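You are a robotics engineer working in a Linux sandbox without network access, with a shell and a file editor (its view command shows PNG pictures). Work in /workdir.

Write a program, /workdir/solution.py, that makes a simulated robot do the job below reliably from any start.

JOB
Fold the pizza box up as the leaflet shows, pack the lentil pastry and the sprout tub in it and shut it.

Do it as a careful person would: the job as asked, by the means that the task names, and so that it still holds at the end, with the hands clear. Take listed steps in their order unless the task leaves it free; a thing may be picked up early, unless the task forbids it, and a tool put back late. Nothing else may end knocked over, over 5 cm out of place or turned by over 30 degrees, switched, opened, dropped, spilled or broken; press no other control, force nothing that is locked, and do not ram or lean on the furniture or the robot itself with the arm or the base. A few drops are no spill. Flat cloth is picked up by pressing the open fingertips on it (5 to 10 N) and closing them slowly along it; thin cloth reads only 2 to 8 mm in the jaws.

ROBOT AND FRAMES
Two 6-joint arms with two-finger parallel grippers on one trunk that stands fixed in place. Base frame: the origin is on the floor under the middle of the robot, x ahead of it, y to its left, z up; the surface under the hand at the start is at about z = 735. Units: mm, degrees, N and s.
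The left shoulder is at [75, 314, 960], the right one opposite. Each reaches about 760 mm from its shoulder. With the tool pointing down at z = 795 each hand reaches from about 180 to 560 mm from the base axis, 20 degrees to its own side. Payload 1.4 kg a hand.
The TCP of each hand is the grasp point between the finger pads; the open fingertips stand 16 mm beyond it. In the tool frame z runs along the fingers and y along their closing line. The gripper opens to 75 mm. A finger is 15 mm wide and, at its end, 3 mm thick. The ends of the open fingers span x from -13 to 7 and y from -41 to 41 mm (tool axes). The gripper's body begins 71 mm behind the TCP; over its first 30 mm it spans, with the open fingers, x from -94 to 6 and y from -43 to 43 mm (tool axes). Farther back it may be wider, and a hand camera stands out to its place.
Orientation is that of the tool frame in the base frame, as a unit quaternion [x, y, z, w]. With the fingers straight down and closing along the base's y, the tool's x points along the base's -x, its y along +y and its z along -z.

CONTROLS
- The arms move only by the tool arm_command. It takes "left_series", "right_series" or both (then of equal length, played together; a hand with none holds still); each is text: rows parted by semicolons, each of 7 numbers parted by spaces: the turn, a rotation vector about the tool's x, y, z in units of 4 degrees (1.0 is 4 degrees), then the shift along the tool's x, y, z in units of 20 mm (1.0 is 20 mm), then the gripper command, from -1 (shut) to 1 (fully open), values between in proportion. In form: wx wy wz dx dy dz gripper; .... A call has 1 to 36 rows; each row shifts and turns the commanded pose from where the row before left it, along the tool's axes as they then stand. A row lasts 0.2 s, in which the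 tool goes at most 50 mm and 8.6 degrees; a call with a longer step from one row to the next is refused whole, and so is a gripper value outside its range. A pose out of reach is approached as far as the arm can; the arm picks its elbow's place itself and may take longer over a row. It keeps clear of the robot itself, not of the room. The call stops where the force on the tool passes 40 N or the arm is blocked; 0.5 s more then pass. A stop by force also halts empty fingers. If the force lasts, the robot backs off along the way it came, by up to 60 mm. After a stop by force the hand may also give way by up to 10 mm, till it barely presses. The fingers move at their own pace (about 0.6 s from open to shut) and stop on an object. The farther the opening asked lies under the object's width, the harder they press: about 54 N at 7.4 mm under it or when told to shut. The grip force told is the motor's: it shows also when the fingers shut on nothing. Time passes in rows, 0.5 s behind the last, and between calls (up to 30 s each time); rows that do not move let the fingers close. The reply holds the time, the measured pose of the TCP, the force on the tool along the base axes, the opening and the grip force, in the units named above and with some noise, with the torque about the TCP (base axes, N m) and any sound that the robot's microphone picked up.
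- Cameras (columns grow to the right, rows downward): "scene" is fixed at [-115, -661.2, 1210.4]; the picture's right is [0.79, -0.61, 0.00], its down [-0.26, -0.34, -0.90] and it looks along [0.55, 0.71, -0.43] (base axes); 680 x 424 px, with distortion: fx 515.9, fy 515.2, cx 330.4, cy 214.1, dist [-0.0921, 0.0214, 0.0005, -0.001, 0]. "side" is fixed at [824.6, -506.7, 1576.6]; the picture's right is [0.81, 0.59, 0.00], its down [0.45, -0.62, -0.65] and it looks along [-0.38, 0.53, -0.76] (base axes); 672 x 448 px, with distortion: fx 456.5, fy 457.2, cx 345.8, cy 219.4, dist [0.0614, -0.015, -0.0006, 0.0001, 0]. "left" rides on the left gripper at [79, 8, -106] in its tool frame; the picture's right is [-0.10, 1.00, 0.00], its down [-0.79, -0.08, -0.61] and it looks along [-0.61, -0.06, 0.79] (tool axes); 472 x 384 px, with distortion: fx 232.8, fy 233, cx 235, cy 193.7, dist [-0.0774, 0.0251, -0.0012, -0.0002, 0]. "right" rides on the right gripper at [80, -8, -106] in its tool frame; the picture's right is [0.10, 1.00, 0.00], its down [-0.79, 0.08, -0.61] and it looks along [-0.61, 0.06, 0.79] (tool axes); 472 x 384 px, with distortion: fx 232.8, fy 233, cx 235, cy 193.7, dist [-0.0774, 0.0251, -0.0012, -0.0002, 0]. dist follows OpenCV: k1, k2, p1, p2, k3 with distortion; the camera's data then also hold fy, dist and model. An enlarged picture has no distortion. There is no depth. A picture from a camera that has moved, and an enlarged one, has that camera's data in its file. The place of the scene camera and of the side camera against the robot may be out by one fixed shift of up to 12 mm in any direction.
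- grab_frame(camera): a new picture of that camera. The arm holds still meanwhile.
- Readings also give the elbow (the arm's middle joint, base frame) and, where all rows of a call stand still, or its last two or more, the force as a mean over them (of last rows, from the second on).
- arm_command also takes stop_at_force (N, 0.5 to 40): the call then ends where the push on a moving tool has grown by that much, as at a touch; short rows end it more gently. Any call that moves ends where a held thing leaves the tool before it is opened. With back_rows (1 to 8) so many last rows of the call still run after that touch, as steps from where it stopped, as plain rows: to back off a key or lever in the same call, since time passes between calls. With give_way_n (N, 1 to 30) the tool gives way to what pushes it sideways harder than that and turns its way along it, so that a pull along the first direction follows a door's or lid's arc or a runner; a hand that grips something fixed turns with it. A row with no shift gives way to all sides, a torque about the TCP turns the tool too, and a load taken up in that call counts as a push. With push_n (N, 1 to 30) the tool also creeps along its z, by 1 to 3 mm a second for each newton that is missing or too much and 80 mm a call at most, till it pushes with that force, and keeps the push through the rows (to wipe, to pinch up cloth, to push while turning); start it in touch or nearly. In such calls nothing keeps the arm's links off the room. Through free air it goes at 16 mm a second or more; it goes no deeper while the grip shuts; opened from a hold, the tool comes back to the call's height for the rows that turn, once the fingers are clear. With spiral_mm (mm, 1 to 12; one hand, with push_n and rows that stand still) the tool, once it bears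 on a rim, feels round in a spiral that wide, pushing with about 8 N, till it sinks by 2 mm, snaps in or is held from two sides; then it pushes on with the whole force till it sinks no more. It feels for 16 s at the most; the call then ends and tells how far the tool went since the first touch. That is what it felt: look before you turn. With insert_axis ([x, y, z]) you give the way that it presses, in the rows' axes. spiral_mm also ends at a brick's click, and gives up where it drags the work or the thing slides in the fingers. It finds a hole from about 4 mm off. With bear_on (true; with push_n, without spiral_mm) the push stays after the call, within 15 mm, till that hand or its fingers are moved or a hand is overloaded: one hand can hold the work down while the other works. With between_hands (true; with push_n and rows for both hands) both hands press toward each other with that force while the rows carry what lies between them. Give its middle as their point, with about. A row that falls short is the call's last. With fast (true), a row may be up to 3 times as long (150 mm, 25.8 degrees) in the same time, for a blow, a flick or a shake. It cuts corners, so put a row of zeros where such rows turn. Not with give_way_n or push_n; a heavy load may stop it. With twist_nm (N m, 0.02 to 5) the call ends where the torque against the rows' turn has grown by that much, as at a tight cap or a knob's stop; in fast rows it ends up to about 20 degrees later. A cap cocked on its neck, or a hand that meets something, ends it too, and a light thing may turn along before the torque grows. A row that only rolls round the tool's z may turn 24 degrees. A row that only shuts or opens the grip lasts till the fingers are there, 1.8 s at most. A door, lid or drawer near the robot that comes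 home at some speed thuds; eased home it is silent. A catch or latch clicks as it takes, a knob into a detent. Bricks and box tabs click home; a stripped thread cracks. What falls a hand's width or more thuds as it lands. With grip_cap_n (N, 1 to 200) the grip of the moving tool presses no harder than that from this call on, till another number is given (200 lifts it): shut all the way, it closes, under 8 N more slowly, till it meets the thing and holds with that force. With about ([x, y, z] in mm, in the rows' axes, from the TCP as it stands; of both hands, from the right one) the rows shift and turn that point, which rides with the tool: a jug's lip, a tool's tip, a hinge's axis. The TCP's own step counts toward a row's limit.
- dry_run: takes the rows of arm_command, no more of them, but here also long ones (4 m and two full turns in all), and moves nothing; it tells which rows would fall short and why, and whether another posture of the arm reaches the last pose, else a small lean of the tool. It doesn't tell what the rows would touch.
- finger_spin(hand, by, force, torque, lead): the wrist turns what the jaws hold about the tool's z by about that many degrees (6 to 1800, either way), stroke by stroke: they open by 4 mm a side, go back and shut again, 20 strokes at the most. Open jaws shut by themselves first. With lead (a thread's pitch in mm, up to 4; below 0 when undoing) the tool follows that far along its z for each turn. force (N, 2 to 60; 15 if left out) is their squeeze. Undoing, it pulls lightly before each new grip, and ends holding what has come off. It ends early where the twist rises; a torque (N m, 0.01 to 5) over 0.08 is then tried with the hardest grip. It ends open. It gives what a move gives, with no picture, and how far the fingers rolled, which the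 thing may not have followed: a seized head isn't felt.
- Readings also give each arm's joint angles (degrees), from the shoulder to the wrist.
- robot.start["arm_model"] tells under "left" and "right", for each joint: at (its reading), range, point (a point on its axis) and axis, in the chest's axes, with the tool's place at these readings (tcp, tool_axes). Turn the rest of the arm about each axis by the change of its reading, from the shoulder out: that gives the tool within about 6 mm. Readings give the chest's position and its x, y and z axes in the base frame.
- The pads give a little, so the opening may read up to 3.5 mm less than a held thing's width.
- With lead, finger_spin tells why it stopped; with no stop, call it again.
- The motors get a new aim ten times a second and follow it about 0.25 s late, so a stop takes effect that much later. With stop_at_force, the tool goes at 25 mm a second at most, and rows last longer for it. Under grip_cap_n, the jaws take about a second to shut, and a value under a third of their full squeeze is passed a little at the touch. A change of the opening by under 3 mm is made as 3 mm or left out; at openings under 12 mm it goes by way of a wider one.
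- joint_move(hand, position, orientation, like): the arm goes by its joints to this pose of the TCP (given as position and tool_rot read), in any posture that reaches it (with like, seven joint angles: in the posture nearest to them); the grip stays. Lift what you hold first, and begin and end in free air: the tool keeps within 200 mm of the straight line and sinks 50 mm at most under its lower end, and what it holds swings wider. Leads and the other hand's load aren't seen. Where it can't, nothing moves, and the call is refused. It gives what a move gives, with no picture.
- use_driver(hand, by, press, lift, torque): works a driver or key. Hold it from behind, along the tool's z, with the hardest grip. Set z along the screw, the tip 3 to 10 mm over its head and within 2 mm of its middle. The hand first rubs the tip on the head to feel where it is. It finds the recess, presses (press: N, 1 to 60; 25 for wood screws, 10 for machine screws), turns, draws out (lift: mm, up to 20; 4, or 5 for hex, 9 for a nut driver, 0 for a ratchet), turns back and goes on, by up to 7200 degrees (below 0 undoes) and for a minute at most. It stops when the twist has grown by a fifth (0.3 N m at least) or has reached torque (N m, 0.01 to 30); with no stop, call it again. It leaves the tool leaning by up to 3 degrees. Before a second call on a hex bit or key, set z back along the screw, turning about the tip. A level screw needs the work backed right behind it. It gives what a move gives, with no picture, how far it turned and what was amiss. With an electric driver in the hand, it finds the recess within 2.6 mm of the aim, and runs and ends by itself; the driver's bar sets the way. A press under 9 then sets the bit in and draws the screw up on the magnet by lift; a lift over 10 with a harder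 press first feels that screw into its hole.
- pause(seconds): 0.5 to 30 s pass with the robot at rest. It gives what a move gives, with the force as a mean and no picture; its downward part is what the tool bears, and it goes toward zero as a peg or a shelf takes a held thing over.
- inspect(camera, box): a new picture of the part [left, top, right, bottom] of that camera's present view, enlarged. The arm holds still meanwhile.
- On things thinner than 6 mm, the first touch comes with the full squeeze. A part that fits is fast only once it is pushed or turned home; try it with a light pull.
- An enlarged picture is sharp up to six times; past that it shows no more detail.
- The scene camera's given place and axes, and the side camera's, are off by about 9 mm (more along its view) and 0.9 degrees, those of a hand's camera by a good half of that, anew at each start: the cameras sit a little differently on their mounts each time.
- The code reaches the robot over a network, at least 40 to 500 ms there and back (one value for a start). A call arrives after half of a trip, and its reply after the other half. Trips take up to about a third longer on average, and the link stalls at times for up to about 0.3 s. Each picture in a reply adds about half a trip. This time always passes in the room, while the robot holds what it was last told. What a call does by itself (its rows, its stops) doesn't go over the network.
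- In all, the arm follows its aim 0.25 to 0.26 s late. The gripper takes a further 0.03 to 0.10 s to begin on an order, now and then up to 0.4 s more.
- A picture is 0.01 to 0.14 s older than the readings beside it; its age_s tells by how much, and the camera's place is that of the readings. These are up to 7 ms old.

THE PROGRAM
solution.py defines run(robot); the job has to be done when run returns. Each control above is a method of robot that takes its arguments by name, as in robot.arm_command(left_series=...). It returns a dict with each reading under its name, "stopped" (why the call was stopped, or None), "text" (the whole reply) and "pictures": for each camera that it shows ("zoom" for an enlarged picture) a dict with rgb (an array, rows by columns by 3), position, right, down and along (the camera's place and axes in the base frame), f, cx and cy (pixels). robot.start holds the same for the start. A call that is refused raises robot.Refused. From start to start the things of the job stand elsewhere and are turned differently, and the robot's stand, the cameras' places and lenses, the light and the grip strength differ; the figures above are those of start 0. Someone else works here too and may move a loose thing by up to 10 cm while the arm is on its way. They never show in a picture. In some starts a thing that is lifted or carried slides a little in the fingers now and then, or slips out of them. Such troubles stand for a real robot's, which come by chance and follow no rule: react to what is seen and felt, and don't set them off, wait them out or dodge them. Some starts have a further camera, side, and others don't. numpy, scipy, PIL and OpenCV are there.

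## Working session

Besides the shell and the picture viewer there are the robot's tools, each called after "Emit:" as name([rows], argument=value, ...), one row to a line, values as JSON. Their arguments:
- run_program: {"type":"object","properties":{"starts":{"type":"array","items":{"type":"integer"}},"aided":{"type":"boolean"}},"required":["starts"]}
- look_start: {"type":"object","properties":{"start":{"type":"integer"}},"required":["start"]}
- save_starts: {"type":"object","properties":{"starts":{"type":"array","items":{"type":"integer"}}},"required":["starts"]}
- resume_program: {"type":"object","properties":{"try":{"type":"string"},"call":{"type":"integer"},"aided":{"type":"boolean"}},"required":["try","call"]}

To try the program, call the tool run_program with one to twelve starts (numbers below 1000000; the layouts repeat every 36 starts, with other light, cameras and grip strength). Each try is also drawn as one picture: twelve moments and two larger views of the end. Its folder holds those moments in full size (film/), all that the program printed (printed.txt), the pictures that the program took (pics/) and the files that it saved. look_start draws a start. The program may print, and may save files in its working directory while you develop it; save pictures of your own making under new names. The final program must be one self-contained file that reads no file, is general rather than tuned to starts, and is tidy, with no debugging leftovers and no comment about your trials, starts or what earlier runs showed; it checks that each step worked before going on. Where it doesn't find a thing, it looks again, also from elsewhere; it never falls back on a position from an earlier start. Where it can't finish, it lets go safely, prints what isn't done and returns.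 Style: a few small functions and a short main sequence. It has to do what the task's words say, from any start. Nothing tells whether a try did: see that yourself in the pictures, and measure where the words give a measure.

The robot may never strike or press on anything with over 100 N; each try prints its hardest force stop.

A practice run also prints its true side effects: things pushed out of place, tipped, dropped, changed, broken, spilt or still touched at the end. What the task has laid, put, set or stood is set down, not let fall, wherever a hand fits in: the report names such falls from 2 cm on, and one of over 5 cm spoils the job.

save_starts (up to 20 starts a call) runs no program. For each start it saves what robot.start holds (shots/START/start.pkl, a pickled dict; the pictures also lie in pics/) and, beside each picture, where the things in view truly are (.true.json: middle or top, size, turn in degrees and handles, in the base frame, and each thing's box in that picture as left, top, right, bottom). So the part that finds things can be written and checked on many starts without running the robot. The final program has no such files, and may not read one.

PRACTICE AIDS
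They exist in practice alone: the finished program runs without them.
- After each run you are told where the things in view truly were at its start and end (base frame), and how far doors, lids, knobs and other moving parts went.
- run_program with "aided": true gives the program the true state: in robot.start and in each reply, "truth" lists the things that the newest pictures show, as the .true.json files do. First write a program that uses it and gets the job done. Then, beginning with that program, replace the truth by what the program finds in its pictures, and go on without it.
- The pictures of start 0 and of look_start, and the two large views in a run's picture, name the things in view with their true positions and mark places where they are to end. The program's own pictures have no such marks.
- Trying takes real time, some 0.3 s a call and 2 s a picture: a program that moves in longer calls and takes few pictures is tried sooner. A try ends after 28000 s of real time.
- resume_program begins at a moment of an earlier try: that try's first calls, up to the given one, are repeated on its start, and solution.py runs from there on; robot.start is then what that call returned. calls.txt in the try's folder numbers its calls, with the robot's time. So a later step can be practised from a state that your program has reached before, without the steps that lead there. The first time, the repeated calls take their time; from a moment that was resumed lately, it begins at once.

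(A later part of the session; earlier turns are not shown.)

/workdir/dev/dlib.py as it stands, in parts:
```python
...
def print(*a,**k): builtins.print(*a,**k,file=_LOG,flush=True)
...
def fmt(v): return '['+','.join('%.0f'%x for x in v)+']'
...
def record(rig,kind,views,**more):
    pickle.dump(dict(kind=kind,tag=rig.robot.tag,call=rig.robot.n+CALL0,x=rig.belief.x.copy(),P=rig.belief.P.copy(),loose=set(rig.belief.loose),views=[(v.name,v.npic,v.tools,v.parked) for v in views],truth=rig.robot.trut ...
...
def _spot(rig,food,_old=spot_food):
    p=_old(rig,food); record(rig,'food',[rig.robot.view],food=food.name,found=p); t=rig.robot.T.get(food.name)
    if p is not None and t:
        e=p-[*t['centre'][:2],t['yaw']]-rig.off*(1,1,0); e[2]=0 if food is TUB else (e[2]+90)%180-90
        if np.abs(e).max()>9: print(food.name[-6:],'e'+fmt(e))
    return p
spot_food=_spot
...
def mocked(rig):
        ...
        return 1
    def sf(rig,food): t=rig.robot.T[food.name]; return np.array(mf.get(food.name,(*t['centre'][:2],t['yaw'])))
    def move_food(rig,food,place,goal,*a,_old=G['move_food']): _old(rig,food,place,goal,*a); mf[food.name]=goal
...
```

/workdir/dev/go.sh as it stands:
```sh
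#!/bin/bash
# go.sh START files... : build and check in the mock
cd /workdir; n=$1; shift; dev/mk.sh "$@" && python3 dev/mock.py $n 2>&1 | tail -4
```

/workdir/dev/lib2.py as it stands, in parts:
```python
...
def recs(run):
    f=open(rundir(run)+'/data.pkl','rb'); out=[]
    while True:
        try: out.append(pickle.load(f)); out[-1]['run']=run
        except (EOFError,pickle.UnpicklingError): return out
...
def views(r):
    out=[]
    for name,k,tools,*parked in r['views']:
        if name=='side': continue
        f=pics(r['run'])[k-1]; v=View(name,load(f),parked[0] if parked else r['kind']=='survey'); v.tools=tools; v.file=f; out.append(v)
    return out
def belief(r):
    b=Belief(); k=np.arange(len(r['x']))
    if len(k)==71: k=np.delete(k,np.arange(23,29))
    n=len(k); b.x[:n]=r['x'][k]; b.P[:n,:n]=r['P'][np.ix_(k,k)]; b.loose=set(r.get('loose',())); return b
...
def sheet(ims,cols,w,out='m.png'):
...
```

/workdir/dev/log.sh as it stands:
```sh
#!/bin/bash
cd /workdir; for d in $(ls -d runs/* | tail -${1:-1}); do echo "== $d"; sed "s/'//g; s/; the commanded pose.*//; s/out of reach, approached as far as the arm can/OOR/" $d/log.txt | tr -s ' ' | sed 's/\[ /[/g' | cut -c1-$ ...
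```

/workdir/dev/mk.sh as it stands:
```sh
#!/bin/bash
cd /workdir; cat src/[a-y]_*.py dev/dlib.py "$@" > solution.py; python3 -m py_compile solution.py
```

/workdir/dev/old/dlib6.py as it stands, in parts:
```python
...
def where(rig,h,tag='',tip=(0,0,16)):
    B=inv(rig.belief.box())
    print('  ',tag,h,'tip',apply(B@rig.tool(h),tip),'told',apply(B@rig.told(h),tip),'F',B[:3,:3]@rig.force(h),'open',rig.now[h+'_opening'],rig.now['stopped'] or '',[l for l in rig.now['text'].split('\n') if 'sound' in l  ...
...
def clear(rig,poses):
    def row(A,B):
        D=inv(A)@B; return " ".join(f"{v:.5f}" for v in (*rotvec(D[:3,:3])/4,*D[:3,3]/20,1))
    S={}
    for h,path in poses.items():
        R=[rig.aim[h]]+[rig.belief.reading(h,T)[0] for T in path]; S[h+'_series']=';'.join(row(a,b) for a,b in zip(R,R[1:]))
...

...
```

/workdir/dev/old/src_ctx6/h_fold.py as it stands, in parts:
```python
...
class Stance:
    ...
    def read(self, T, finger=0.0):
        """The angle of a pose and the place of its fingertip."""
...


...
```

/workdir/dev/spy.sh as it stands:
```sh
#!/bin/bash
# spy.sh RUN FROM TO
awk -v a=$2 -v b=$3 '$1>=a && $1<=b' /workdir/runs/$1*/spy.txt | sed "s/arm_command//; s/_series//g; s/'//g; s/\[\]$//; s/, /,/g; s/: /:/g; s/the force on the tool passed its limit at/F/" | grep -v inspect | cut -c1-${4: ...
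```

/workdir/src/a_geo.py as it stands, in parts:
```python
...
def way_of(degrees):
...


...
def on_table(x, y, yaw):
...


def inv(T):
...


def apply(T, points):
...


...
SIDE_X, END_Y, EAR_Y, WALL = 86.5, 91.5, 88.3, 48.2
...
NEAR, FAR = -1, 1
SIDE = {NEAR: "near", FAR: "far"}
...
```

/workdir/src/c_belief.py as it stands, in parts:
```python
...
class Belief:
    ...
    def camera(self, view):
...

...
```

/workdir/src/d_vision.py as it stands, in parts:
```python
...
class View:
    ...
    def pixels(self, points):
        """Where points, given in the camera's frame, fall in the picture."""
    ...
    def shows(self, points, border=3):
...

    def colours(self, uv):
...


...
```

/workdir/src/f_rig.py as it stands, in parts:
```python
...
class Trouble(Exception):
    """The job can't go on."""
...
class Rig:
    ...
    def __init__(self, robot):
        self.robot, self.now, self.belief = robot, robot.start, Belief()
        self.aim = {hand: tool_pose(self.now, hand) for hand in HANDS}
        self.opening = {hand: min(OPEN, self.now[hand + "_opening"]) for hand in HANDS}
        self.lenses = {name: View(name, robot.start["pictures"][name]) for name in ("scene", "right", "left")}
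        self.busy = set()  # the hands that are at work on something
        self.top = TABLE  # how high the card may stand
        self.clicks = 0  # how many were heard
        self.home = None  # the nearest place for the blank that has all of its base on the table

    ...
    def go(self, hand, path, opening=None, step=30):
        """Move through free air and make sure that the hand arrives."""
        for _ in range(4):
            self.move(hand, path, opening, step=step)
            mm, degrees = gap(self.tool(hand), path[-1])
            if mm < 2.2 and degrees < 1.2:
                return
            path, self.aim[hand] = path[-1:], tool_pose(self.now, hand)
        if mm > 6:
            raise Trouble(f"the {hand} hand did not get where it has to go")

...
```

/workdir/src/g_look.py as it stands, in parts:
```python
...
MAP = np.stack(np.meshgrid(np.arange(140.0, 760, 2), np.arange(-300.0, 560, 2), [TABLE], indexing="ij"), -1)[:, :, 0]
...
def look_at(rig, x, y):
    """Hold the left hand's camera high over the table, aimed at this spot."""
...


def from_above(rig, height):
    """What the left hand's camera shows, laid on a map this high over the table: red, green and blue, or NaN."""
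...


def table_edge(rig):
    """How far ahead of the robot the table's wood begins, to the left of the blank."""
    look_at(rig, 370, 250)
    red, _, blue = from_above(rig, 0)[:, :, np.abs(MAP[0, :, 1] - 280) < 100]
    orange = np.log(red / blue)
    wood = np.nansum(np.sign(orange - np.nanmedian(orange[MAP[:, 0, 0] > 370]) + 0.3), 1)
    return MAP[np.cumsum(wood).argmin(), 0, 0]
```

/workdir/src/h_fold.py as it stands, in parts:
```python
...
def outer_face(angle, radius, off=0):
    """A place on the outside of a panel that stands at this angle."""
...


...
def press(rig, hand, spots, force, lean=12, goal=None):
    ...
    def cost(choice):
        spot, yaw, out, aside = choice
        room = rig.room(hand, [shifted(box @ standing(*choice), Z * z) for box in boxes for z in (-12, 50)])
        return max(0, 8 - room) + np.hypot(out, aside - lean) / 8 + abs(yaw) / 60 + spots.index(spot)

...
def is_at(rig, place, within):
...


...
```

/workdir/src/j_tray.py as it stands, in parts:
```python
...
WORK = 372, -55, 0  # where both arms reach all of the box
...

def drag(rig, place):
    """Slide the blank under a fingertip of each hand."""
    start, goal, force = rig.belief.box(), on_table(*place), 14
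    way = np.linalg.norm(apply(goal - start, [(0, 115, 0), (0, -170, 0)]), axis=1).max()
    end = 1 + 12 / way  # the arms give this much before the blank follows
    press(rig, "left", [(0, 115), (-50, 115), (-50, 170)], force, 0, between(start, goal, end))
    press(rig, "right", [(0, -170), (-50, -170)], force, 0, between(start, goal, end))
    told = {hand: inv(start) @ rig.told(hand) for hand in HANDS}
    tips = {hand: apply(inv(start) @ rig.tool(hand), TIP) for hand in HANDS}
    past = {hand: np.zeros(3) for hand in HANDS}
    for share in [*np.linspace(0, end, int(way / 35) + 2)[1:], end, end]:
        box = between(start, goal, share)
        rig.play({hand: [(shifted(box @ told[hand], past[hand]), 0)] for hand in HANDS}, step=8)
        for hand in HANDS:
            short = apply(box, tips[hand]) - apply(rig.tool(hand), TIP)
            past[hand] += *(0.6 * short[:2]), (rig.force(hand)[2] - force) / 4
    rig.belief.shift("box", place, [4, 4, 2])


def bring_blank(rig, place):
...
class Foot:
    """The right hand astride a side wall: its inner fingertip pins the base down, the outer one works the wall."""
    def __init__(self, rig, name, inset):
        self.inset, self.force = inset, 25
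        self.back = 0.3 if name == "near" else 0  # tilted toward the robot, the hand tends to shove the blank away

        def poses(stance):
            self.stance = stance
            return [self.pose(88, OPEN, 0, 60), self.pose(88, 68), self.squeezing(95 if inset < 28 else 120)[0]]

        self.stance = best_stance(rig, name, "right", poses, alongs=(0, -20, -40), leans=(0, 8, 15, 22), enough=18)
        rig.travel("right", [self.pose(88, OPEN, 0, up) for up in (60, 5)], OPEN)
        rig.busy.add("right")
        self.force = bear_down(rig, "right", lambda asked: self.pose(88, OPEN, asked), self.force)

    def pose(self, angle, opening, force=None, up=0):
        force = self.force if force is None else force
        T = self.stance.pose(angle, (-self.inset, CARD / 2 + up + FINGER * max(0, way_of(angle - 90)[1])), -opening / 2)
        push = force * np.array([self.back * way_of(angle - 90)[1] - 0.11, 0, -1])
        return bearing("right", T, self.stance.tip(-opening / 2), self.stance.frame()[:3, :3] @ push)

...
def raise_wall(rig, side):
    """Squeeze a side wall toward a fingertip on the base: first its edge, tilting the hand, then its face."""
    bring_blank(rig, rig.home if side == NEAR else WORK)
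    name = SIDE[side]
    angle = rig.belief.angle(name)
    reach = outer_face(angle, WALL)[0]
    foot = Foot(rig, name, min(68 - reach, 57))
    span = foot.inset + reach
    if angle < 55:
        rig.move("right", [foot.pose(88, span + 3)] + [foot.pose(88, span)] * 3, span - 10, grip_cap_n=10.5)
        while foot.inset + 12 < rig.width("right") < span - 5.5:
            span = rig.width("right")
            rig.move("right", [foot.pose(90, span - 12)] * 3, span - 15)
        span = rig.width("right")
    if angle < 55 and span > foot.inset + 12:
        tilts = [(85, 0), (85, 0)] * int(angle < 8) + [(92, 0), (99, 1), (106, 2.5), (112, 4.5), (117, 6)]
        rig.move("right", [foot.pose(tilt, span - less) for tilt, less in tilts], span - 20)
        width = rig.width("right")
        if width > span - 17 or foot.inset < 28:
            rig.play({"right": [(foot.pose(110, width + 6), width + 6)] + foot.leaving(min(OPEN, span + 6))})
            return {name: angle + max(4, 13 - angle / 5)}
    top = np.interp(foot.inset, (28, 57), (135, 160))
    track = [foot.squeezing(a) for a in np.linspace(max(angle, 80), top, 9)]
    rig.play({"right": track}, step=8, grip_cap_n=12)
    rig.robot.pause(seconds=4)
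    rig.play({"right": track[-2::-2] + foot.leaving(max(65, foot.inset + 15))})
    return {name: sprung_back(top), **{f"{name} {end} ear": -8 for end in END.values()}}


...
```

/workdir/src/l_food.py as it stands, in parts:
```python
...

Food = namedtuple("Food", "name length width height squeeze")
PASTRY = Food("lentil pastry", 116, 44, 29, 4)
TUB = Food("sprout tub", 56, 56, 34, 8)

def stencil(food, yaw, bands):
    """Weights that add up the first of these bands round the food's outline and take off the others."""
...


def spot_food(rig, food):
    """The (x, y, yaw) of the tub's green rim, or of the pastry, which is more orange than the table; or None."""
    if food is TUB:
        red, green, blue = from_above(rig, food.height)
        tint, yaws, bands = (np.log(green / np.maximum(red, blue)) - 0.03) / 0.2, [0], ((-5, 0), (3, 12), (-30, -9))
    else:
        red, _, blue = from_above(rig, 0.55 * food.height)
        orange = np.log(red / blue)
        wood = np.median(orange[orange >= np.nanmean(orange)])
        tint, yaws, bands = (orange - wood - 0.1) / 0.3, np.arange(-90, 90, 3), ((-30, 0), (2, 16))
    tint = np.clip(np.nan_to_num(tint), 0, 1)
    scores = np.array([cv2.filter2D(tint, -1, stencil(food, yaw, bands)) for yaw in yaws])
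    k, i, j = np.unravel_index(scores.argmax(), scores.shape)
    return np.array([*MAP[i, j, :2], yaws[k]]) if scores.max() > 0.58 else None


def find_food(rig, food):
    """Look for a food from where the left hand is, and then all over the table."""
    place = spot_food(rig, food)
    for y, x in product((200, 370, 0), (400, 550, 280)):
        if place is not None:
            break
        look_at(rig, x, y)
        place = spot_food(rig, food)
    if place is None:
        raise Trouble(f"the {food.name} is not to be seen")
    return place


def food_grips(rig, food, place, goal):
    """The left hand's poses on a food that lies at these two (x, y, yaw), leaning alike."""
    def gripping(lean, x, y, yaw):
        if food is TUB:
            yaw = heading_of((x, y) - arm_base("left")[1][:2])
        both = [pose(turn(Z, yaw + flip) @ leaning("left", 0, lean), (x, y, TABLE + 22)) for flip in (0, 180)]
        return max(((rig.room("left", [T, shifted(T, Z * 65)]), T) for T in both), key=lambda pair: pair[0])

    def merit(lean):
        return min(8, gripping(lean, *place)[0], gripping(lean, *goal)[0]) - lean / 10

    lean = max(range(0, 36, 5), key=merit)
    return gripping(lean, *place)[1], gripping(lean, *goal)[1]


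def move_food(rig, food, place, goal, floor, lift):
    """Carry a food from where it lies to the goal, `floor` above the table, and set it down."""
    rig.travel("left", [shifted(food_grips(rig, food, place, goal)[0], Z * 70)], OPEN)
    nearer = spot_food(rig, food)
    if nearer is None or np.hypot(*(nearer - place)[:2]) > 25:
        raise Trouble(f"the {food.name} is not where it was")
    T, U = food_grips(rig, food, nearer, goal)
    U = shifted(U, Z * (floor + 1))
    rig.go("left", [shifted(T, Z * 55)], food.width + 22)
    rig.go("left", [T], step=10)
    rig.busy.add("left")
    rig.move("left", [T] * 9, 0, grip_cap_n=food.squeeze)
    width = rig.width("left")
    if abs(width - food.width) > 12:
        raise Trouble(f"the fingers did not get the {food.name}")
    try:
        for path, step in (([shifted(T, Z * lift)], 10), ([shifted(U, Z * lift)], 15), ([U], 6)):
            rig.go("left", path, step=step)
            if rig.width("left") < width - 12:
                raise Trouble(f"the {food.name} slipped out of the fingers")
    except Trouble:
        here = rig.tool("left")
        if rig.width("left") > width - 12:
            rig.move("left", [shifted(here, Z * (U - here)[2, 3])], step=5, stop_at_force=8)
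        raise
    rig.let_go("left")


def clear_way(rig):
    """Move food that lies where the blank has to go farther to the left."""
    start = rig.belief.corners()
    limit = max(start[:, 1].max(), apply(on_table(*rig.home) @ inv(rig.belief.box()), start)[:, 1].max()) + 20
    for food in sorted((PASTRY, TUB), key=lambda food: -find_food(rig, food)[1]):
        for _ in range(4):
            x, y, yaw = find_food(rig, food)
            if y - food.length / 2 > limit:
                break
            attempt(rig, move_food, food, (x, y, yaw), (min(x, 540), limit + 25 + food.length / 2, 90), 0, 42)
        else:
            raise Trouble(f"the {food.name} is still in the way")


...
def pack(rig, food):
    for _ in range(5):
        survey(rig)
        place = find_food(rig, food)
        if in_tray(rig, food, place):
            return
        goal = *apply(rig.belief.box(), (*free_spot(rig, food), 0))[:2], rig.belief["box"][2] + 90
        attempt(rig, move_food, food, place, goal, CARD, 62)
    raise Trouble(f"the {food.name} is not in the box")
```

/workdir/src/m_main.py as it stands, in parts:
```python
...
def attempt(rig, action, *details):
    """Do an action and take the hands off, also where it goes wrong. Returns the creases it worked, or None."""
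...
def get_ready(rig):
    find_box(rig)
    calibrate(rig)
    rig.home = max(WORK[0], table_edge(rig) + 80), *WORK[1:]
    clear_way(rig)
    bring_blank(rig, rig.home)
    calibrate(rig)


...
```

```bash
cd /workdir/dev; cat > g2.py <<'E'
from lib2 import *
ims=[];raw=[]
for run in ('075_start12','075_start31','075_start13','075_start19'):
    r=[r for r in recs(run) if r['kind']=='edge'][0]; b=belief(r); v=views(r)[0]
    s=apply(inv(b.camera(v)),MAP); im=np.uint8(v.colours(v.pixels(s))*v.shows(s)[...,None])[:160].copy()
    for xx in (250,300,350): cv2.line(im,(0,(xx-140)//2),(430,(xx-140)//2),(255,0,0),1)
    ims.append(im); raw.append(v.rgb); print(b.camera(v)[:3,3])
sheet(ims+raw,4,430)
E
python3 g2.py
```

```text
[ 252.8  265.2 1109.4]
[ 255.4  268.2 1108.1]
[ 262.9  261.5 1097.1]
[ 251.8  260.8 1099.7]
```

View /workdir/dev/m.png

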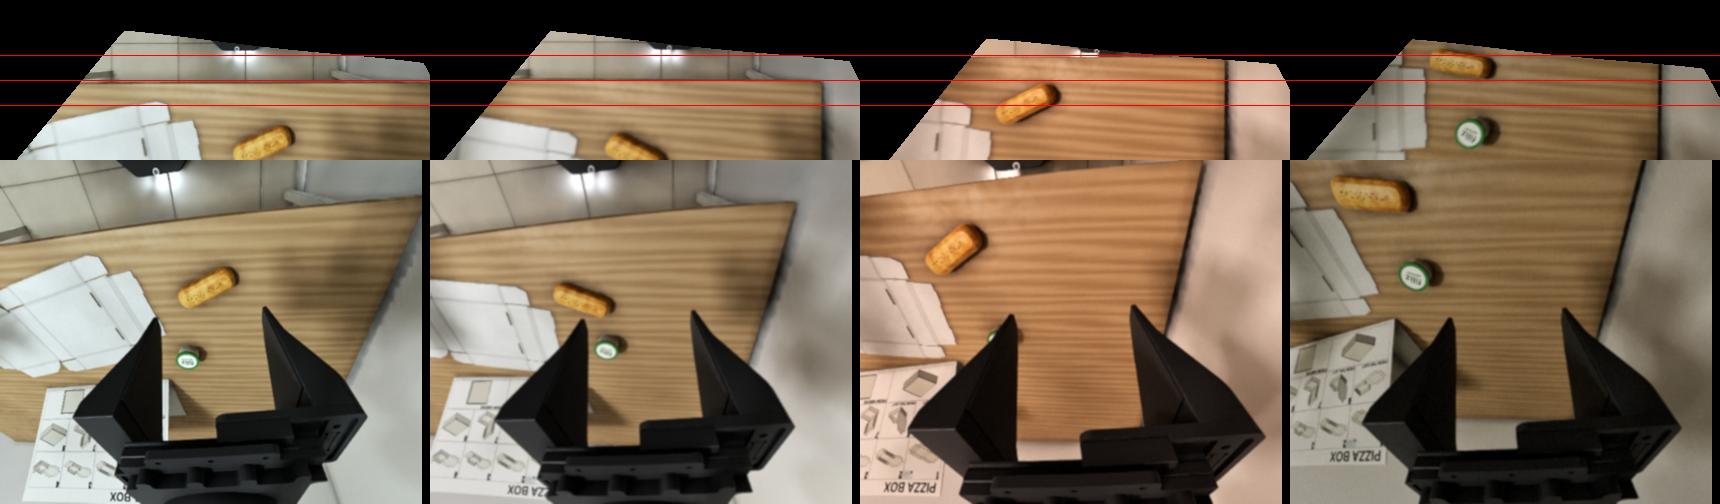

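```bash
cd /workdir/dev; cat > g3.py <<'E'
from lib2 import *
import warnings; warnings.simplefilter('ignore')
class R:
    def picture(s,c): return s.v
for run in ('075_start12','075_start31','075_start13','075_start19'):
    r=[r for r in recs(run) if r['kind']=='edge'][0]; rig=R(); rig.belief=belief(r); rig.v=views(r)[0]
    red,_,blue=from_above(rig,0)[:, :, np.abs(MAP[0, :, 1] - 280) < 100]
    print(run,' '.join('%d:%.0f'%(x,100*p) for x,p in list(zip(MAP[:,0,0],np.nanmedian(np.log(red/blue),1)))[44:104:3]))
E
python3 g3.py; cd ..; dev/spy.sh 075_start13 173 178
```

```text
075_start12 228:-6 234:-6 240:10 246:12 252:13 258:13 264:13 270:13 276:13 282:14 288:16 294:18 300:21 306:46 312:44 318:42 324:39 330:41 336:45 342:41
075_start31 228:nan 234:24 240:20 246:19 252:18 258:19 264:19 270:20 276:21 282:21 288:23 294:25 300:50 306:46 312:49 318:52 324:46 330:50 336:53 342:50
075_start13 228:nan 234:nan 240:22 246:49 252:60 258:67 264:69 270:72 276:71 282:68 288:72 294:74 300:70 306:67 312:69 318:74 324:70 330:72 336:75 342:68
075_start19 228:nan 234:nan 240:nan 246:49 252:56 258:62 264:62 270:56 276:58 282:59 288:60 294:60 300:57 306:59 312:63 318:57 324:59 330:61 336:63 342:64
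173 raise_wall -1  {right:6} 275.2 [(r,[261.4,-64.5,759.1],[-0.2,1.0,1.9],74.6)] 
174 raise_wall -1  {right:3} 276.6 [(r,[259.7,-63.7,751.7],[-1.0,2.5,14.1],74.5)] 
175 raise_wall -1  {right:1} 277.6 [(r,[260.0,-63.7,751.1],[-4.3,1.3,20.9],74.4)] 
176 raise_wall -1  {right:1} 278.6 [(r,[259.7,-63.7,750.8],[-4.4,1.9,21.1],74.4)] 
177 raise_wall -1  {right:4,grip_cap_n:10.5} 280.1 [(r,[265.0,-64.9,752.6],[0.0,0.8,3.2],62.4)] [stopped in row 4 (right hand):F 4
178 raise_wall -1  {right:6,grip_cap_n:200} 282.1 [(r,[263.1,-67.3,810.5],[0.6,0.6,-2.2],75.0)] 
```

```bash
cd /workdir; python3 - <<'E'
def sub(f,a,b):
    s=open(f).read(); assert s.count(a)==1,(f,a,s.count(a)); open(f,'w').write(s.replace(a,b))
sub('src/g_look.py','370]) + 0.3), 1)','370]) + 0.12), 1)')
sub('src/f_rig.py','self.home = None  # the nearest place for the blank that has all of its base on the table','self.edge = None  # how far ahead the table begins')
sub('src/m_main.py','rig.home = max(WORK[0], table_edge(rig) + 80), *WORK[1:]','rig.edge = table_edge(rig)')
sub('src/m_main.py','bring_blank(rig, rig.home)','bring_blank(rig, near_work(rig))')
sub('src/l_food.py','on_table(*rig.home)','on_table(*near_work(rig))')
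sub('src/j_tray.py','''    bring_blank(rig, rig.home if side == NEAR else WORK)
    name = SIDE[side]
    angle = rig.belief.angle(name)
    reach = outer_face(angle, WALL)[0]
    foot = Foot(rig, name, min(68 - reach, 57))
''','''    name = SIDE[side]
    angle = rig.belief.angle(name)
    reach = outer_face(angle, WALL)[0]
    inset = min(68 - reach, 57)
    bring_blank(rig, near_work(rig, inset) if side == NEAR else WORK)
    foot = Foot(rig, name, inset)
''')
sub('src/j_tray.py','''def drag(rig, place):''','''def near_work(rig, inset=20):
    """Where the blank has to lie for a fingertip, this far in from its near crease, to have the table under it."""
    return max(WORK[0], rig.edge + SIDE_X + 32 - inset), *WORK[1:]


def drag(rig, place):''')
sub('src/j_tray.py','''    for _ in range(4):
        if is_at(rig, place, (14, 18, 4)):
            return
        attempt(rig, drag, place)
''','''    for _ in range(5):
        if is_at(rig, place, (14, 18, 4)):
            return
        attempt(rig, drag, (max(place[0], rig.belief["box"][0] - 110), *place[1:]))
''')
sub('src/h_fold.py','''        return max(0, 8 - room) + np.hypot''','''        over = max(0, rig.edge + 35 - apply(boxes[-1], (*spot, 0))[0])
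        return over + max(0, 8 - room) + np.hypot''')
sub('src/j_tray.py','''        self.back = 0.3 if name == "near" else 0  # tilted toward the robot, the hand tends to shove the blank away
''','''        self.gain = 0.5 if name == "near" else 0  # the stretched arm gives way as the hand tilts
''')
sub('src/j_tray.py','''force * np.array([self.back * way_of(angle - 90)[1] - 0.11, 0, -1])''','''force * np.array([-0.11, 0, -1 - self.gain * way_of(angle - 90)[1]])''')
s=open('src/j_tray.py').read().replace('foot.inset','inset'); open('src/j_tray.py','w').write(s)
E
dev/go.sh 31; echo "LASTSTEP=1" > dev/from.py; dev/mk.sh dev/from.py
```

```text
mock ok 745 calls 1253 s {'let_go/l': 6, 'raise_lid/r': 1}
```

Emit:
run_program(starts=[12,13,5], aided=true)

```text
start 12: the program ran to its end; ended at 589 s after 388 calls; force stops 0; side effects: none; picture: runs/076_start12/film.png
truly, at the start (base frame, mm): pizza box middle [501.0, -88.0, 736.0], turned -168.0 degrees; lentil pastry middle [429.0, 225.0, 749.0], turned -66.0 degrees; pizza box inside top [501.0, -90.0, 738.0], turned -168.0 degrees; sprout tub middle [601.0, 161.0, 752.0], turned -95.0 degrees; pizza box right side middle [393.0, -110.0, 736.0], turned to 0.0 degrees (shut 90.0, open 0.0); pizza box right back ear middle [416.0, -223.0, 736.0], turned to 0.0 degrees (shut 90.0, open 0.0); pizza box right front ear middle [369.0, 5.0, 736.0], turned to -0.0 degrees (shut 90.0, open 0.0); pizza box back wall middle [524.0, -201.0, 736.0], turned to -0.0 degrees (shut 90.0, open 0.0); pizza box right lid wing middle [449.0, -333.0, 736.0], turned to 0.0 degrees (shut 90.0, open 0.0); pizza box front wall middle [478.0, 25.0, 736.0], turned to -0.0 degrees (shut 90.0, open 0.0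); pizza box wall top middle [472.0, 52.0, 736.0], turned to -0.0 degrees (shut 90.0, open 0.0); pizza box lid middle [547.0, -310.0, 736.0], turned to 0.0 degrees (shut 90.0, open 0.0); pizza box inner wall middle [467.0, 79.0, 736.0], turned to 0.0 degrees (shut 90.0, open 0.0); pizza box left side middle [610.0, -66.0, 736.0], turned to 0.0 degrees (shut 90.0, open 0.0); pizza box left back ear middle [633.0, -179.0, 736.0], turned to 0.0 degrees (shut 90.0, open 0.0); pizza box left front ear middle [586.0, 49.0, 736.0], turned to -0.0 degrees (shut 90.0, open 0.0)
truly, at the end (base frame, mm): pizza box middle [365.0, -58.0, 736.0], turned -179.0 degrees; lentil pastry middle [429.0, 225.0, 749.0], turned -66.0 degrees; pizza box inside top [365.0, -60.0, 738.0], turned -179.0 degrees; sprout tub middle [542.0, 210.0, 752.0], turned -91.0 degrees; pizza box lid middle [368.0, -284.0, 737.0], turned to -0.1 degrees (shut 90.0, open 0.0); pizza box lid flap middle [370.0, -390.0, 737.0], turned to 0.7 degrees (shut 90.0, open 0.0); pizza box right lid wing middle [268.0, -289.0, 737.0], turned to 0.3 degrees (shut 90.0, open 0.0); pizza box inner wall middle [362.0, 112.0, 737.0], turned to -0.0 degrees (shut 90.0, open 0.0); pizza box left lid wing middle [469.0, -286.0, 737.0], turned to 0.6 degrees (shut 90.0, open 0.0); pizza box right back ear middle [274.0, -175.0, 760.0], turned to -6.3 degrees (shut 90.0, open 0.0); pizza box wall top middle [362.0, 85.0, 737.0], turned to 0.5 degrees (shut 90.0, open 0.0); pizza box right front ear middle [270.0, 58.0, 760.0], turned to -6.4 degrees (shut 90.0, open 0.0); pizza box back wall middle [367.0, -174.0, 737.0], turned to 0.1 degrees (shut 90.0, open 0.0); pizza box left back ear middle [463.0, -170.0, 760.0],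 turned to -20.4 degrees (shut 90.0, open 0.0); pizza box left front ear middle [460.0, 59.0, 760.0], turned to -20.5 degrees (shut 90.0, open 0.0); pizza box front wall middle [363.0, 58.0, 737.0], turned to 0.2 degrees (shut 90.0, open 0.0)
truly, parts that move: pizza box right side turns from 90 (shut) to 0 (open) degrees: 0 at the start, 0 to 144.3 on the way, 83.2 at the end; pizza box right back ear turns from 90 (shut) to 0 (open) degrees: 0 at the start, -22.3 to 0.8 on the way, -6.3 at the end; pizza box right front ear turns from 90 (shut) to 0 (open) degrees: -0 at the start, -22.4 to -0 on the way, -6.4 at the end; pizza box back wall turns from 90 (shut) to 0 (open) degrees: -0 at the start, -0.1 to 0.2 on the way, 0.1 at the end; pizza box right lid wing turns from 90 (shut) to 0 (open) degrees: 0 at the start, 0 to 0.3 on the way, 0.3 at the end; pizza box front wall turns from 90 (shut) to 0 (open) degrees: -0 at the start, -0.1 to 0.4 on the way, 0.2 at the end; pizza box wall top turns from 90 (shut) to 0 (open) degrees: -0 at the start, -0 to 0.7 on the way, 0.5 at the end; pizza box lid turns from 90 (shut) to 0 (open) degrees: 0 at the start, -0.2 to 0.1 on the way, -0.1 at the end

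start 13: the program ran to its end; ended at 808 s after 490 calls; force stops 0; side effects: none; picture: runs/076_start13/film.png
truly, at the start (base frame, mm): pizza box middle [473.0, -244.0, 736.0], turned 174.0 degrees; lentil pastry middle [352.0, 35.0, 749.0], turned -63.0 degrees; pizza box inside top [473.0, -246.0, 738.0], turned 174.0 degrees; sprout tub middle [543.0, 70.0, 752.0], turned -60.0 degrees; pizza box right side middle [363.0, -233.0, 736.0], turned to 0.0 degrees (shut 90.0, open 0.0); pizza box right back ear middle [351.0, -347.0, 736.0], turned to 0.0 degrees (shut 90.0, open 0.0); pizza box back wall middle [461.0, -359.0, 736.0], turned to -0.0 degrees (shut 90.0, open 0.0); pizza box right front ear middle [375.0, -116.0, 736.0], turned to -0.0 degrees (shut 90.0, open 0.0); pizza box right lid wing middle [349.0, -462.0, 736.0], turned to 0.0 degrees (shut 90.0, open 0.0); pizza box front wall middle [485.0, -129.0, 736.0], turned to -0.0 degrees (shut 90.0, open 0.0); pizza box lid middle [450.0, -469.0, 736.0], turned to 0.0 degrees (shut 90.0, open 0.0); pizza box left side middle [583.0, -256.0, 736.0], turned to 0.0 degrees (shut 90.0, open 0.0); pizza box left back ear middle [571.0, -370.0, 736.0], turned to 0.0 degrees (shut 90.0, open 0.0); pizza box wall top middle [488.0, -102.0, 736.0], turned to -0.0 degrees (shut 90.0, open 0.0); pizza box inner wall middle [491.0, -75.0, 736.0], turned to 0.0 degrees (shut 90.0, open 0.0); pizza box left lid wing middle [549.0, -483.0, 736.0], turned to 0.0 degrees (shut 90.0, open 0.0)
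truly, at the end (base frame, mm): pizza box middle [381.0, -59.0, 736.0], turned 179.0 degrees; lentil pastry middle [354.0, 238.0, 750.0], turned -89.0 degrees; pizza box inside top [381.0, -61.0, 738.0], turned 179.0 degrees; sprout tub middle [548.0, 213.0, 752.0], turned -45.0 degrees; pizza box lid middle [377.0, -285.0, 737.0], turned to -0.0 degrees (shut 90.0, open 0.0); pizza box lid flap middle [375.0, -391.0, 737.0], turned to 0.0 degrees (shut 90.0, open 0.0); pizza box right lid wing middle [276.0, -286.0, 737.0], turned to 0.7 degrees (shut 90.0, open 0.0); pizza box left lid wing middle [477.0, -290.0, 737.0], turned to 0.6 degrees (shut 90.0, open 0.0); pizza box right back ear middle [286.0, -172.0, 760.0], turned to -9.0 degrees (shut 90.0, open 0.0); pizza box inner wall middle [385.0, 111.0, 737.0], turned to -0.0 degrees (shut 90.0, open 0.0); pizza box right front ear middle [290.0, 60.0, 760.0], turned to -9.0 degrees (shut 90.0, open 0.0); pizza box wall top middle [384.0, 84.0, 737.0], turned to 0.5 degrees (shut 90.0, open 0.0); pizza box back wall middle [379.0, -175.0, 737.0], turned to 0.0 degrees (shut 90.0, open 0.0); pizza box left back ear middle [477.0, -174.0, 760.0], turned to -23.0 degrees (shut 90.0, open 0.0); pizza box front wall middle [383.0, 57.0, 737.0], turned to 0.2 degrees (shut 90.0, open 0.0); pizza box left front ear middle [482.0, 54.0, 760.0], turned to -22.9 degrees (shut 90.0, open 0.0)
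truly, parts that move: pizza box right side turns from 90 (shut) to 0 (open) degrees: 0 at the start, 0 to 145.1 on the way, 84.4 at the end; pizza box right back ear turns from 90 (shut) to 0 (open) degrees: 0 at the start, -24.7 to 0.1 on the way, -9 at the end; pizza box back wall turns from 90 (shut) to 0 (open) degrees: -0 at the start, -0.1 to 0.2 on the way, 0 at the end; pizza box right front ear turns from 90 (shut) to 0 (open) degrees: -0 at the start, -24.7 to -0 on the way, -9 at the end; pizza box right lid wing turns from 90 (shut) to 0 (open) degrees: 0 at the start, 0 to 0.9 on the way, 0.7 at the end; pizza box front wall turns from 90 (shut) to 0 (open) degrees: -0 at the start, -0.1 to 0.4 on the way, 0.2 at the end; pizza box lid turns from 90 (shut) to 0 (open) degrees: 0 at the start, -0.2 to 0.1 on the way, -0 at the end; pizza box left side turns from 90 (shut) to 0 (open) degrees: 0 at the start, 0 to 154 on the way, 88.4 at the end

start 5: the program ran to its end; ended at 667 s after 399 calls; force stops 0; side effects: none; picture: runs/076_start5/film.png
truly, at the start (base frame, mm): pizza box middle [515.0, -180.0, 736.0], turned 178.0 degrees; lentil pastry middle [402.0, 122.0, 749.0], turned -94.0 degrees; pizza box inside top [515.0, -181.0, 738.0], turned 178.0 degrees; sprout tub middle [571.0, 140.0, 752.0], turned -123.0 degrees; pizza box right side middle [405.0, -176.0, 736.0], turned to 0.0 degrees (shut 90.0, open 0.0); pizza box right front ear middle [408.0, -59.0, 736.0], turned to -0.0 degrees (shut 90.0, open 0.0); pizza box right back ear middle [401.0, -291.0, 736.0], turned to 0.0 degrees (shut 90.0, open 0.0); pizza box front wall middle [519.0, -64.0, 736.0], turned to -0.0 degrees (shut 90.0, open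 0.0); pizza box wall top middle [520.0, -36.0, 736.0], turned to -0.0 degrees (shut 90.0, open 0.0); pizza box inner wall middle [520.0, -9.0, 736.0], turned to 0.0 degrees (shut 90.0, open 0.0); pizza box back wall middle [512.0, -295.0, 736.0], turned to -0.0 degrees (shut 90.0, open 0.0); pizza box right lid wing middle [408.0, -406.0, 736.0], turned to 0.0 degrees (shut 90.0, open 0.0); pizza box left side middle [626.0, -183.0, 736.0], turned to 0.0 degrees (shut 90.0, open 0.0); pizza box left front ear middle [629.0, -65.0, 736.0], turned to -0.0 degrees (shut 90.0, open 0.0); pizza box lid middle [509.0, -406.0, 736.0], turned to 0.0 degrees (shut 90.0, open 0.0); pizza box left back ear middle [622.0, -298.0, 736.0], turned to 0.0 degrees (shut 90.0, open 0.0)
truly, at the end (base frame, mm): pizza box middle [370.0, -55.0, 736.0], turned -180.0 degrees; lentil pastry middle [402.0, 242.0, 750.0], turned -90.0 degrees; pizza box inside top [370.0, -56.0, 738.0], turned -180.0 degrees; sprout tub middle [548.0, 216.0, 752.0], turned -116.0 degrees; pizza box lid middle [371.0, -281.0, 737.0], turned to -0.1 degrees (shut 90.0, open 0.0); pizza box lid flap middle [372.0, -387.0, 737.0], turned to 0.7 degrees (shut 90.0, open 0.0); pizza box right lid wing middle [271.0, -285.0, 737.0], turned to 0.5 degrees (shut 90.0, open 0.0); pizza box left lid wing middle [472.0, -283.0, 737.0], turned to 0.5 degrees (shut 90.0, open 0.0); pizza box right back ear middle [280.0, -171.0, 760.0], turned to -3.0 degrees (shut 90.0, open 0.0); pizza box inner wall middle [368.0, 115.0, 737.0], turned to -0.0 degrees (shut 90.0, open 0.0); pizza box wall top middle [369.0, 88.0, 737.0], turned to 0.6 degrees (shut 90.0, open 0.0); pizza box right front ear middle [278.0, 62.0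, 760.0], turned to -3.1 degrees (shut 90.0, open 0.0); pizza box back wall middle [371.0, -171.0, 737.0], turned to 0.1 degrees (shut 90.0, open 0.0); pizza box left back ear middle [466.0, -168.0, 760.0], turned to -17.6 degrees (shut 90.0, open 0.0); pizza box left front ear middle [465.0, 62.0, 760.0], turned to -17.6 degrees (shut 90.0, open 0.0); pizza box front wall middle [369.0, 61.0, 737.0], turned to 0.3 degrees (shut 90.0, open 0.0)
truly, parts that move: pizza box right side turns from 90 (shut) to 0 (open) degrees: 0 at the start, 0 to 142.4 on the way, 82.4 at the end; pizza box right front ear turns from 90 (shut) to 0 (open) degrees: -0 at the start, -17.4 to 0.1 on the way, -3.1 at the end; pizza box right back ear turns from 90 (shut) to 0 (open) degrees: 0 at the start, -17.3 to 0.1 on the way, -3 at the end; pizza box front wall turns from 90 (shut) to 0 (open) degrees: -0 at the start, -0.1 to 0.4 on the way, 0.3 at the end; pizza box wall top turns from 90 (shut) to 0 (open) degrees: -0 at the start, -0 to 1 on the way, 0.6 at the end; pizza box inner wall turns from 90 (shut) to 0 (open) degrees: 0 at the start, 0 to 0 on the way, -0 at the end; pizza box back wall turns from 90 (shut) to 0 (open) degrees: -0 at the start, -0.1 to 0.4 on the way, 0.1 at the end; pizza box right lid wing turns from 90 (shut) to 0 (open) degrees: 0 at the start, 0 to 0.6 on the way, 0.5 at the end
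```

```bash
cd /workdir; dev/log.sh 3 110 | sed 's/rwall -1/N/g; s/rwall 1/F/g; s/near://g; s/far://g'
```

```text
== runs/076_start12
cal 92 off [-1,0,0] [501,-88,12] | edge 302.0 | drag [402,-54,2] | cal 77 off [-1,1,0] | N 6 | N 15 | N [406,-55,2] 24 | N 31 | N 72 | drag [372,-56,1] | N 84 NFE:-6 NBE:-6 | F | F [375,-56,0] 3 | F [372,-57,0] 14 | F 25 | F [364,-58,1] 32 | F | F 77 | F 88 FFE:-20 FBE:-20 | DONE 388 calls t 588.9 real 474 | 
== runs/076_start13
cal 85 off [-3,-2,0] [473,-244,-6] | edge 252.0 | pastry e[-5,13,-3] | get_ready: the sprout tub is not to be seen | cal 84 off [-3,-1,0] | edge 254.0 | pastry e[-3,12,-3] | pastry e[-1,12,-3] | drag [378,-63,-4] | drag [378,-57,-2] | cal 69 off [-4,2,1] | N 16 | N 24 | N 31 | N 41 | N 73 | N 85 NFE:-9 NBE:-9 | F | F [381,-58,-1] 9 | F 22 | F 30 | F 36 | F | F 77 | F 88 FFE:-23 FBE:-23 | DONE 490 calls t 806.9 real 602 | 
== runs/076_start5
cal 92 off [-1,-3,0] [515,-180,-2] | edge 302.0 | ut tub e[-10,5,0] | ut tub e[-10,5,0] | drag [411,-61,-3] | cal 85 off [-2,-1,-0] | N 3 | N 14 | N 25 | N [415,-63,-3] 32 | drag [403,-57,-2] | N 73 | drag [380,-54,0] | N 83 NFE:-3 NBE:-3 | F 6 | F [376,-54,0] 17 | F [369,-54,0] 26 | F 32 | F 44 | F 78 | F 88 FFE:-18 FBE:-18 | DONE 399 calls t 665.9 real 544 | 
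```

```bash
cd /workdir/dev; cat > g4.py <<'E'
from lib2 import *
import sys,warnings; warnings.simplefilter('ignore')
class R:
    def picture(s,c): return s.v
ims=[];o=[]
_f=cv2.filter2D; S=[]
def f(*a): r=_f(*a); S.append(r.max()); return r
cv2.filter2D=f
for r in [r for r in recs(sys.argv[1]) if r['kind']=='food']:
    rig=R(); rig.belief=belief(r); rig.v=views(r)[0]; food=TUB if 'tub' in r['food'] else PASTRY; S.clear(); spot_food(rig,food); o.append('%s%.2f'%(food.name[0],max(S)))
    if food is TUB: ims.append(rig.v.rgb)
print(*o); sheet(ims[:12],6,300)
E
python3 g4.py 076_start13; cd ..; grep "raise_wall 1 arm" runs/076_start12/spy.txt | grep -E "series': (5|7|9|1[0-9])[,}]" | sed "s/.*series': //; s/'//g; s/, /,/g" | cut -c1-90 | awk 'NR%1==0' | grep -v '75.0)\|74\.[0-9])' | head -20
```

```text
l0.72 s0.12 s0.39 s0.52 s0.27 s0.46 s0.54 s0.00 s0.49 s0.58 s0.35 l0.72 s0.14 s0.32 s0.50 s0.27 s0.46 s0.54 s0.00 s0.47 s0.60 s0.59 s0.77 s0.78 l0.04 l0.65 l0.90 l0.75
7} 380.1 [(r,[451.8,-98.0,754.9],[1.9,0.4,21.3],51.5)] []
7} 405.6 [(r,[449.0,-100.0,753.2],[-2.0,1.7,26.9],48.7)] []
7} 431.7 [(r,[458.9,-96.5,755.5],[2.9,-2.1,19.8],54.6)] []
5} 457.7 [(r,[448.5,-78.9,755.7],[-0.3,-0.5,25.8],58.9)] []
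5} 482.5 [(r,[447.8,-77.4,755.2],[3.5,0.0,16.6],47.1)] []
5} 484.1 [(r,[468.5,-80.7,754.1],[6.2,4.4,-2.3],72.2)] []
5} 508.3 [(r,[427.5,-80.2,752.7],[-1.6,-0.3,26.5],43.4)] []
5} 509.9 [(r,[455.3,-77.4,753.2],[-5.2,-3.6,1.6],69.8)] []
13,grip_cap_n: 12} 539.7 [(r,[413.9,-79.1,744.9],[1.2,-0.3,26.0],18.3)] []
9} 546.7 [(r,[453.9,-79.0,753.2],[5.1,3.8,1.5],65.1)] []
14,grip_cap_n: 12} 573.2 [(r,[390.7,-78.6,750.0],[0.3,-2.3,24.4],33.2)] []
9} 580.2 [(r,[428.3,-78.2,753.5],[-0.4,0.8,0.5],71.0)] []
```

View /workdir/dev/m.png

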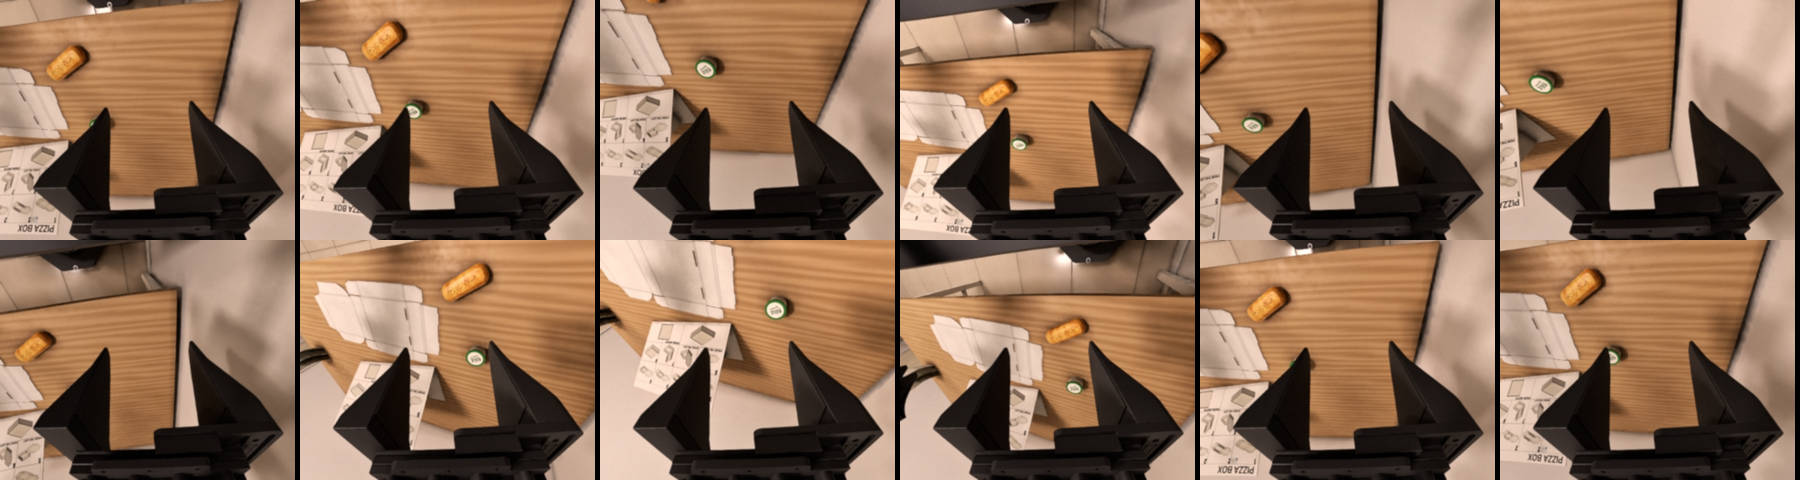

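```bash
cd /workdir; python3 - <<'E'
def sub(f,a,b):
    s=open(f).read(); assert s.count(a)==1,(f,a,s.count(a)); open(f,'w').write(s.replace(a,b))
s=open('src/l_food.py').read(); a=s.index('def spot_food'); b=s.index('def food_grips')
s=s[:a]+'''def spot_food(rig, food):
    """How clearly, from 0 to 1, the left hand's camera shows the tub's green rim or the orange pastry, and where."""
    red, green, blue = from_above(rig, food.height * (1 if food is TUB else 0.55))
    orange = np.log(red / blue)
    if food is TUB:
        hue, yaws, bands = np.log(green / np.maximum(red, blue)), [0], ((-5, 0), (3, 12), (-30, -9))
    else:
        hue, yaws, bands = orange, np.arange(-90, 90, 3), ((-30, 0), (2, 16))
    wood = np.median(hue[orange >= np.nanmean(orange)])
    tint = np.nan_to_num(np.interp(hue - wood, food.tint, (0, 1)))
    scores = np.array([cv2.filter2D(tint, -1, stencil(food, yaw, bands)) for yaw in yaws])
    k, i, j = np.unravel_index(scores.argmax(), scores.shape)
    return scores.max(), np.array([*MAP[i, j, :2], yaws[k]])


def find_food(rig, food):
    """Look for a food from where the left hand is, and then all over the table. Returns its (x, y, yaw)."""
    best = spot_food(rig, food)
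    for y, x in product((200, 370, 0), (400, 550, 280)):
        if best[0] < 0.58:
            look_at(rig, x, y)
            best = max(best, spot_food(rig, food), key=lambda found: found[0])
    if best[0] < 0.3:
        raise Trouble(f"the {food.name} is not to be seen")
    return best[1]


'''+s[b:]
s=s.replace('''"name length width height squeeze")
PASTRY = Food("lentil pastry", 116, 44, 29, 4)
TUB = Food("sprout tub", 56, 56, 34, 8)''','''"name length width height squeeze tint")
PASTRY = Food("lentil pastry", 116, 44, 29, 4, (0.1, 0.4))
TUB = Food("sprout tub", 56, 56, 34, 8, (0.3, 0.5))''')
s=s.replace('''    nearer = spot_food(rig, food)
    if nearer is None or np''','''    score, nearer = spot_food(rig, food)
    if score < 0.4 or np''')
open('src/l_food.py','w').write(s)
sub('src/j_tray.py','0.5 if name == "near" else 0  # the stretched arm gives way as the hand tilts','0.5 if name == "near" else 0.25  # the arm gives way as the hand tilts, most where it is stretched')
s=open('dev/dlib.py').read()
s=s.replace("p=_old(rig,food); record(rig,'food',[rig.robot.view],food=food.name,found=p)","q,p=_old(rig,food); record(rig,'food',[rig.robot.view],food=food.name,found=p)").replace("if p is not None and t:","if q>.4 and t:").replace("if np.abs(e).max()>9: print(food.name[-6:],'e'+fmt(e))\n    return p","if np.abs(e).max()>15 or q<.58: print(food.name[-6:],'q%.0f'%(q*100),'e'+fmt(e))\n    return q,p").replace("return np.array(mf.get","return 1,np.array(mf.get")
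open('dev/dlib.py','w').write(s)
E
cat > dev/g4.py <<'E'
from lib2 import *
import sys,warnings; warnings.simplefilter('ignore')
class R:
    def picture(s,c): return s.v
for run in sys.argv[1:]:
  o=[]
  for r in [r for r in recs(run) if r['kind']=='food' and 'tub' in r['food']]:
    rig=R(); rig.belief=belief(r); rig.v=views(r)[0]; q,p=spot_food(rig,TUB); e=np.hypot(*(p[:2]-r['things'][TUB.name]['centre'][:2])); o.append('%.0f%s'%(q*100,'x'*int(e>25)))
  print(run,*o)
E
cd dev; python3 g4.py 076_start13 076_start5 076_start12 072_start13 072_start2 072_start14 072_start31 075_start19; cd ..; dev/go.sh 13
```

```text
076_start13 17 46 64 43 55 62 0x 62 75 45 15 38 66 43 54 63 0x 62 77 76 83 84
076_start5 68 68 91 92
076_start12 65 64 92 90
072_start13 52 48 66 42 54 64 4x 64 77 77 83 87 0x 68 84 88 80
072_start2 86 86 89 85 0x 94 85 87
072_start14 92 92 91 93 0x 97 91 88
072_start31 54 54 84 81 31 57 86 69
075_start19 70 70 83 83
mock ok 698 calls 1190 s {'let_go/l': 6, 'raise_lid/r': 1}
```

```bash
cd /workdir; dev/mk.sh
```

```text
(no output)
```

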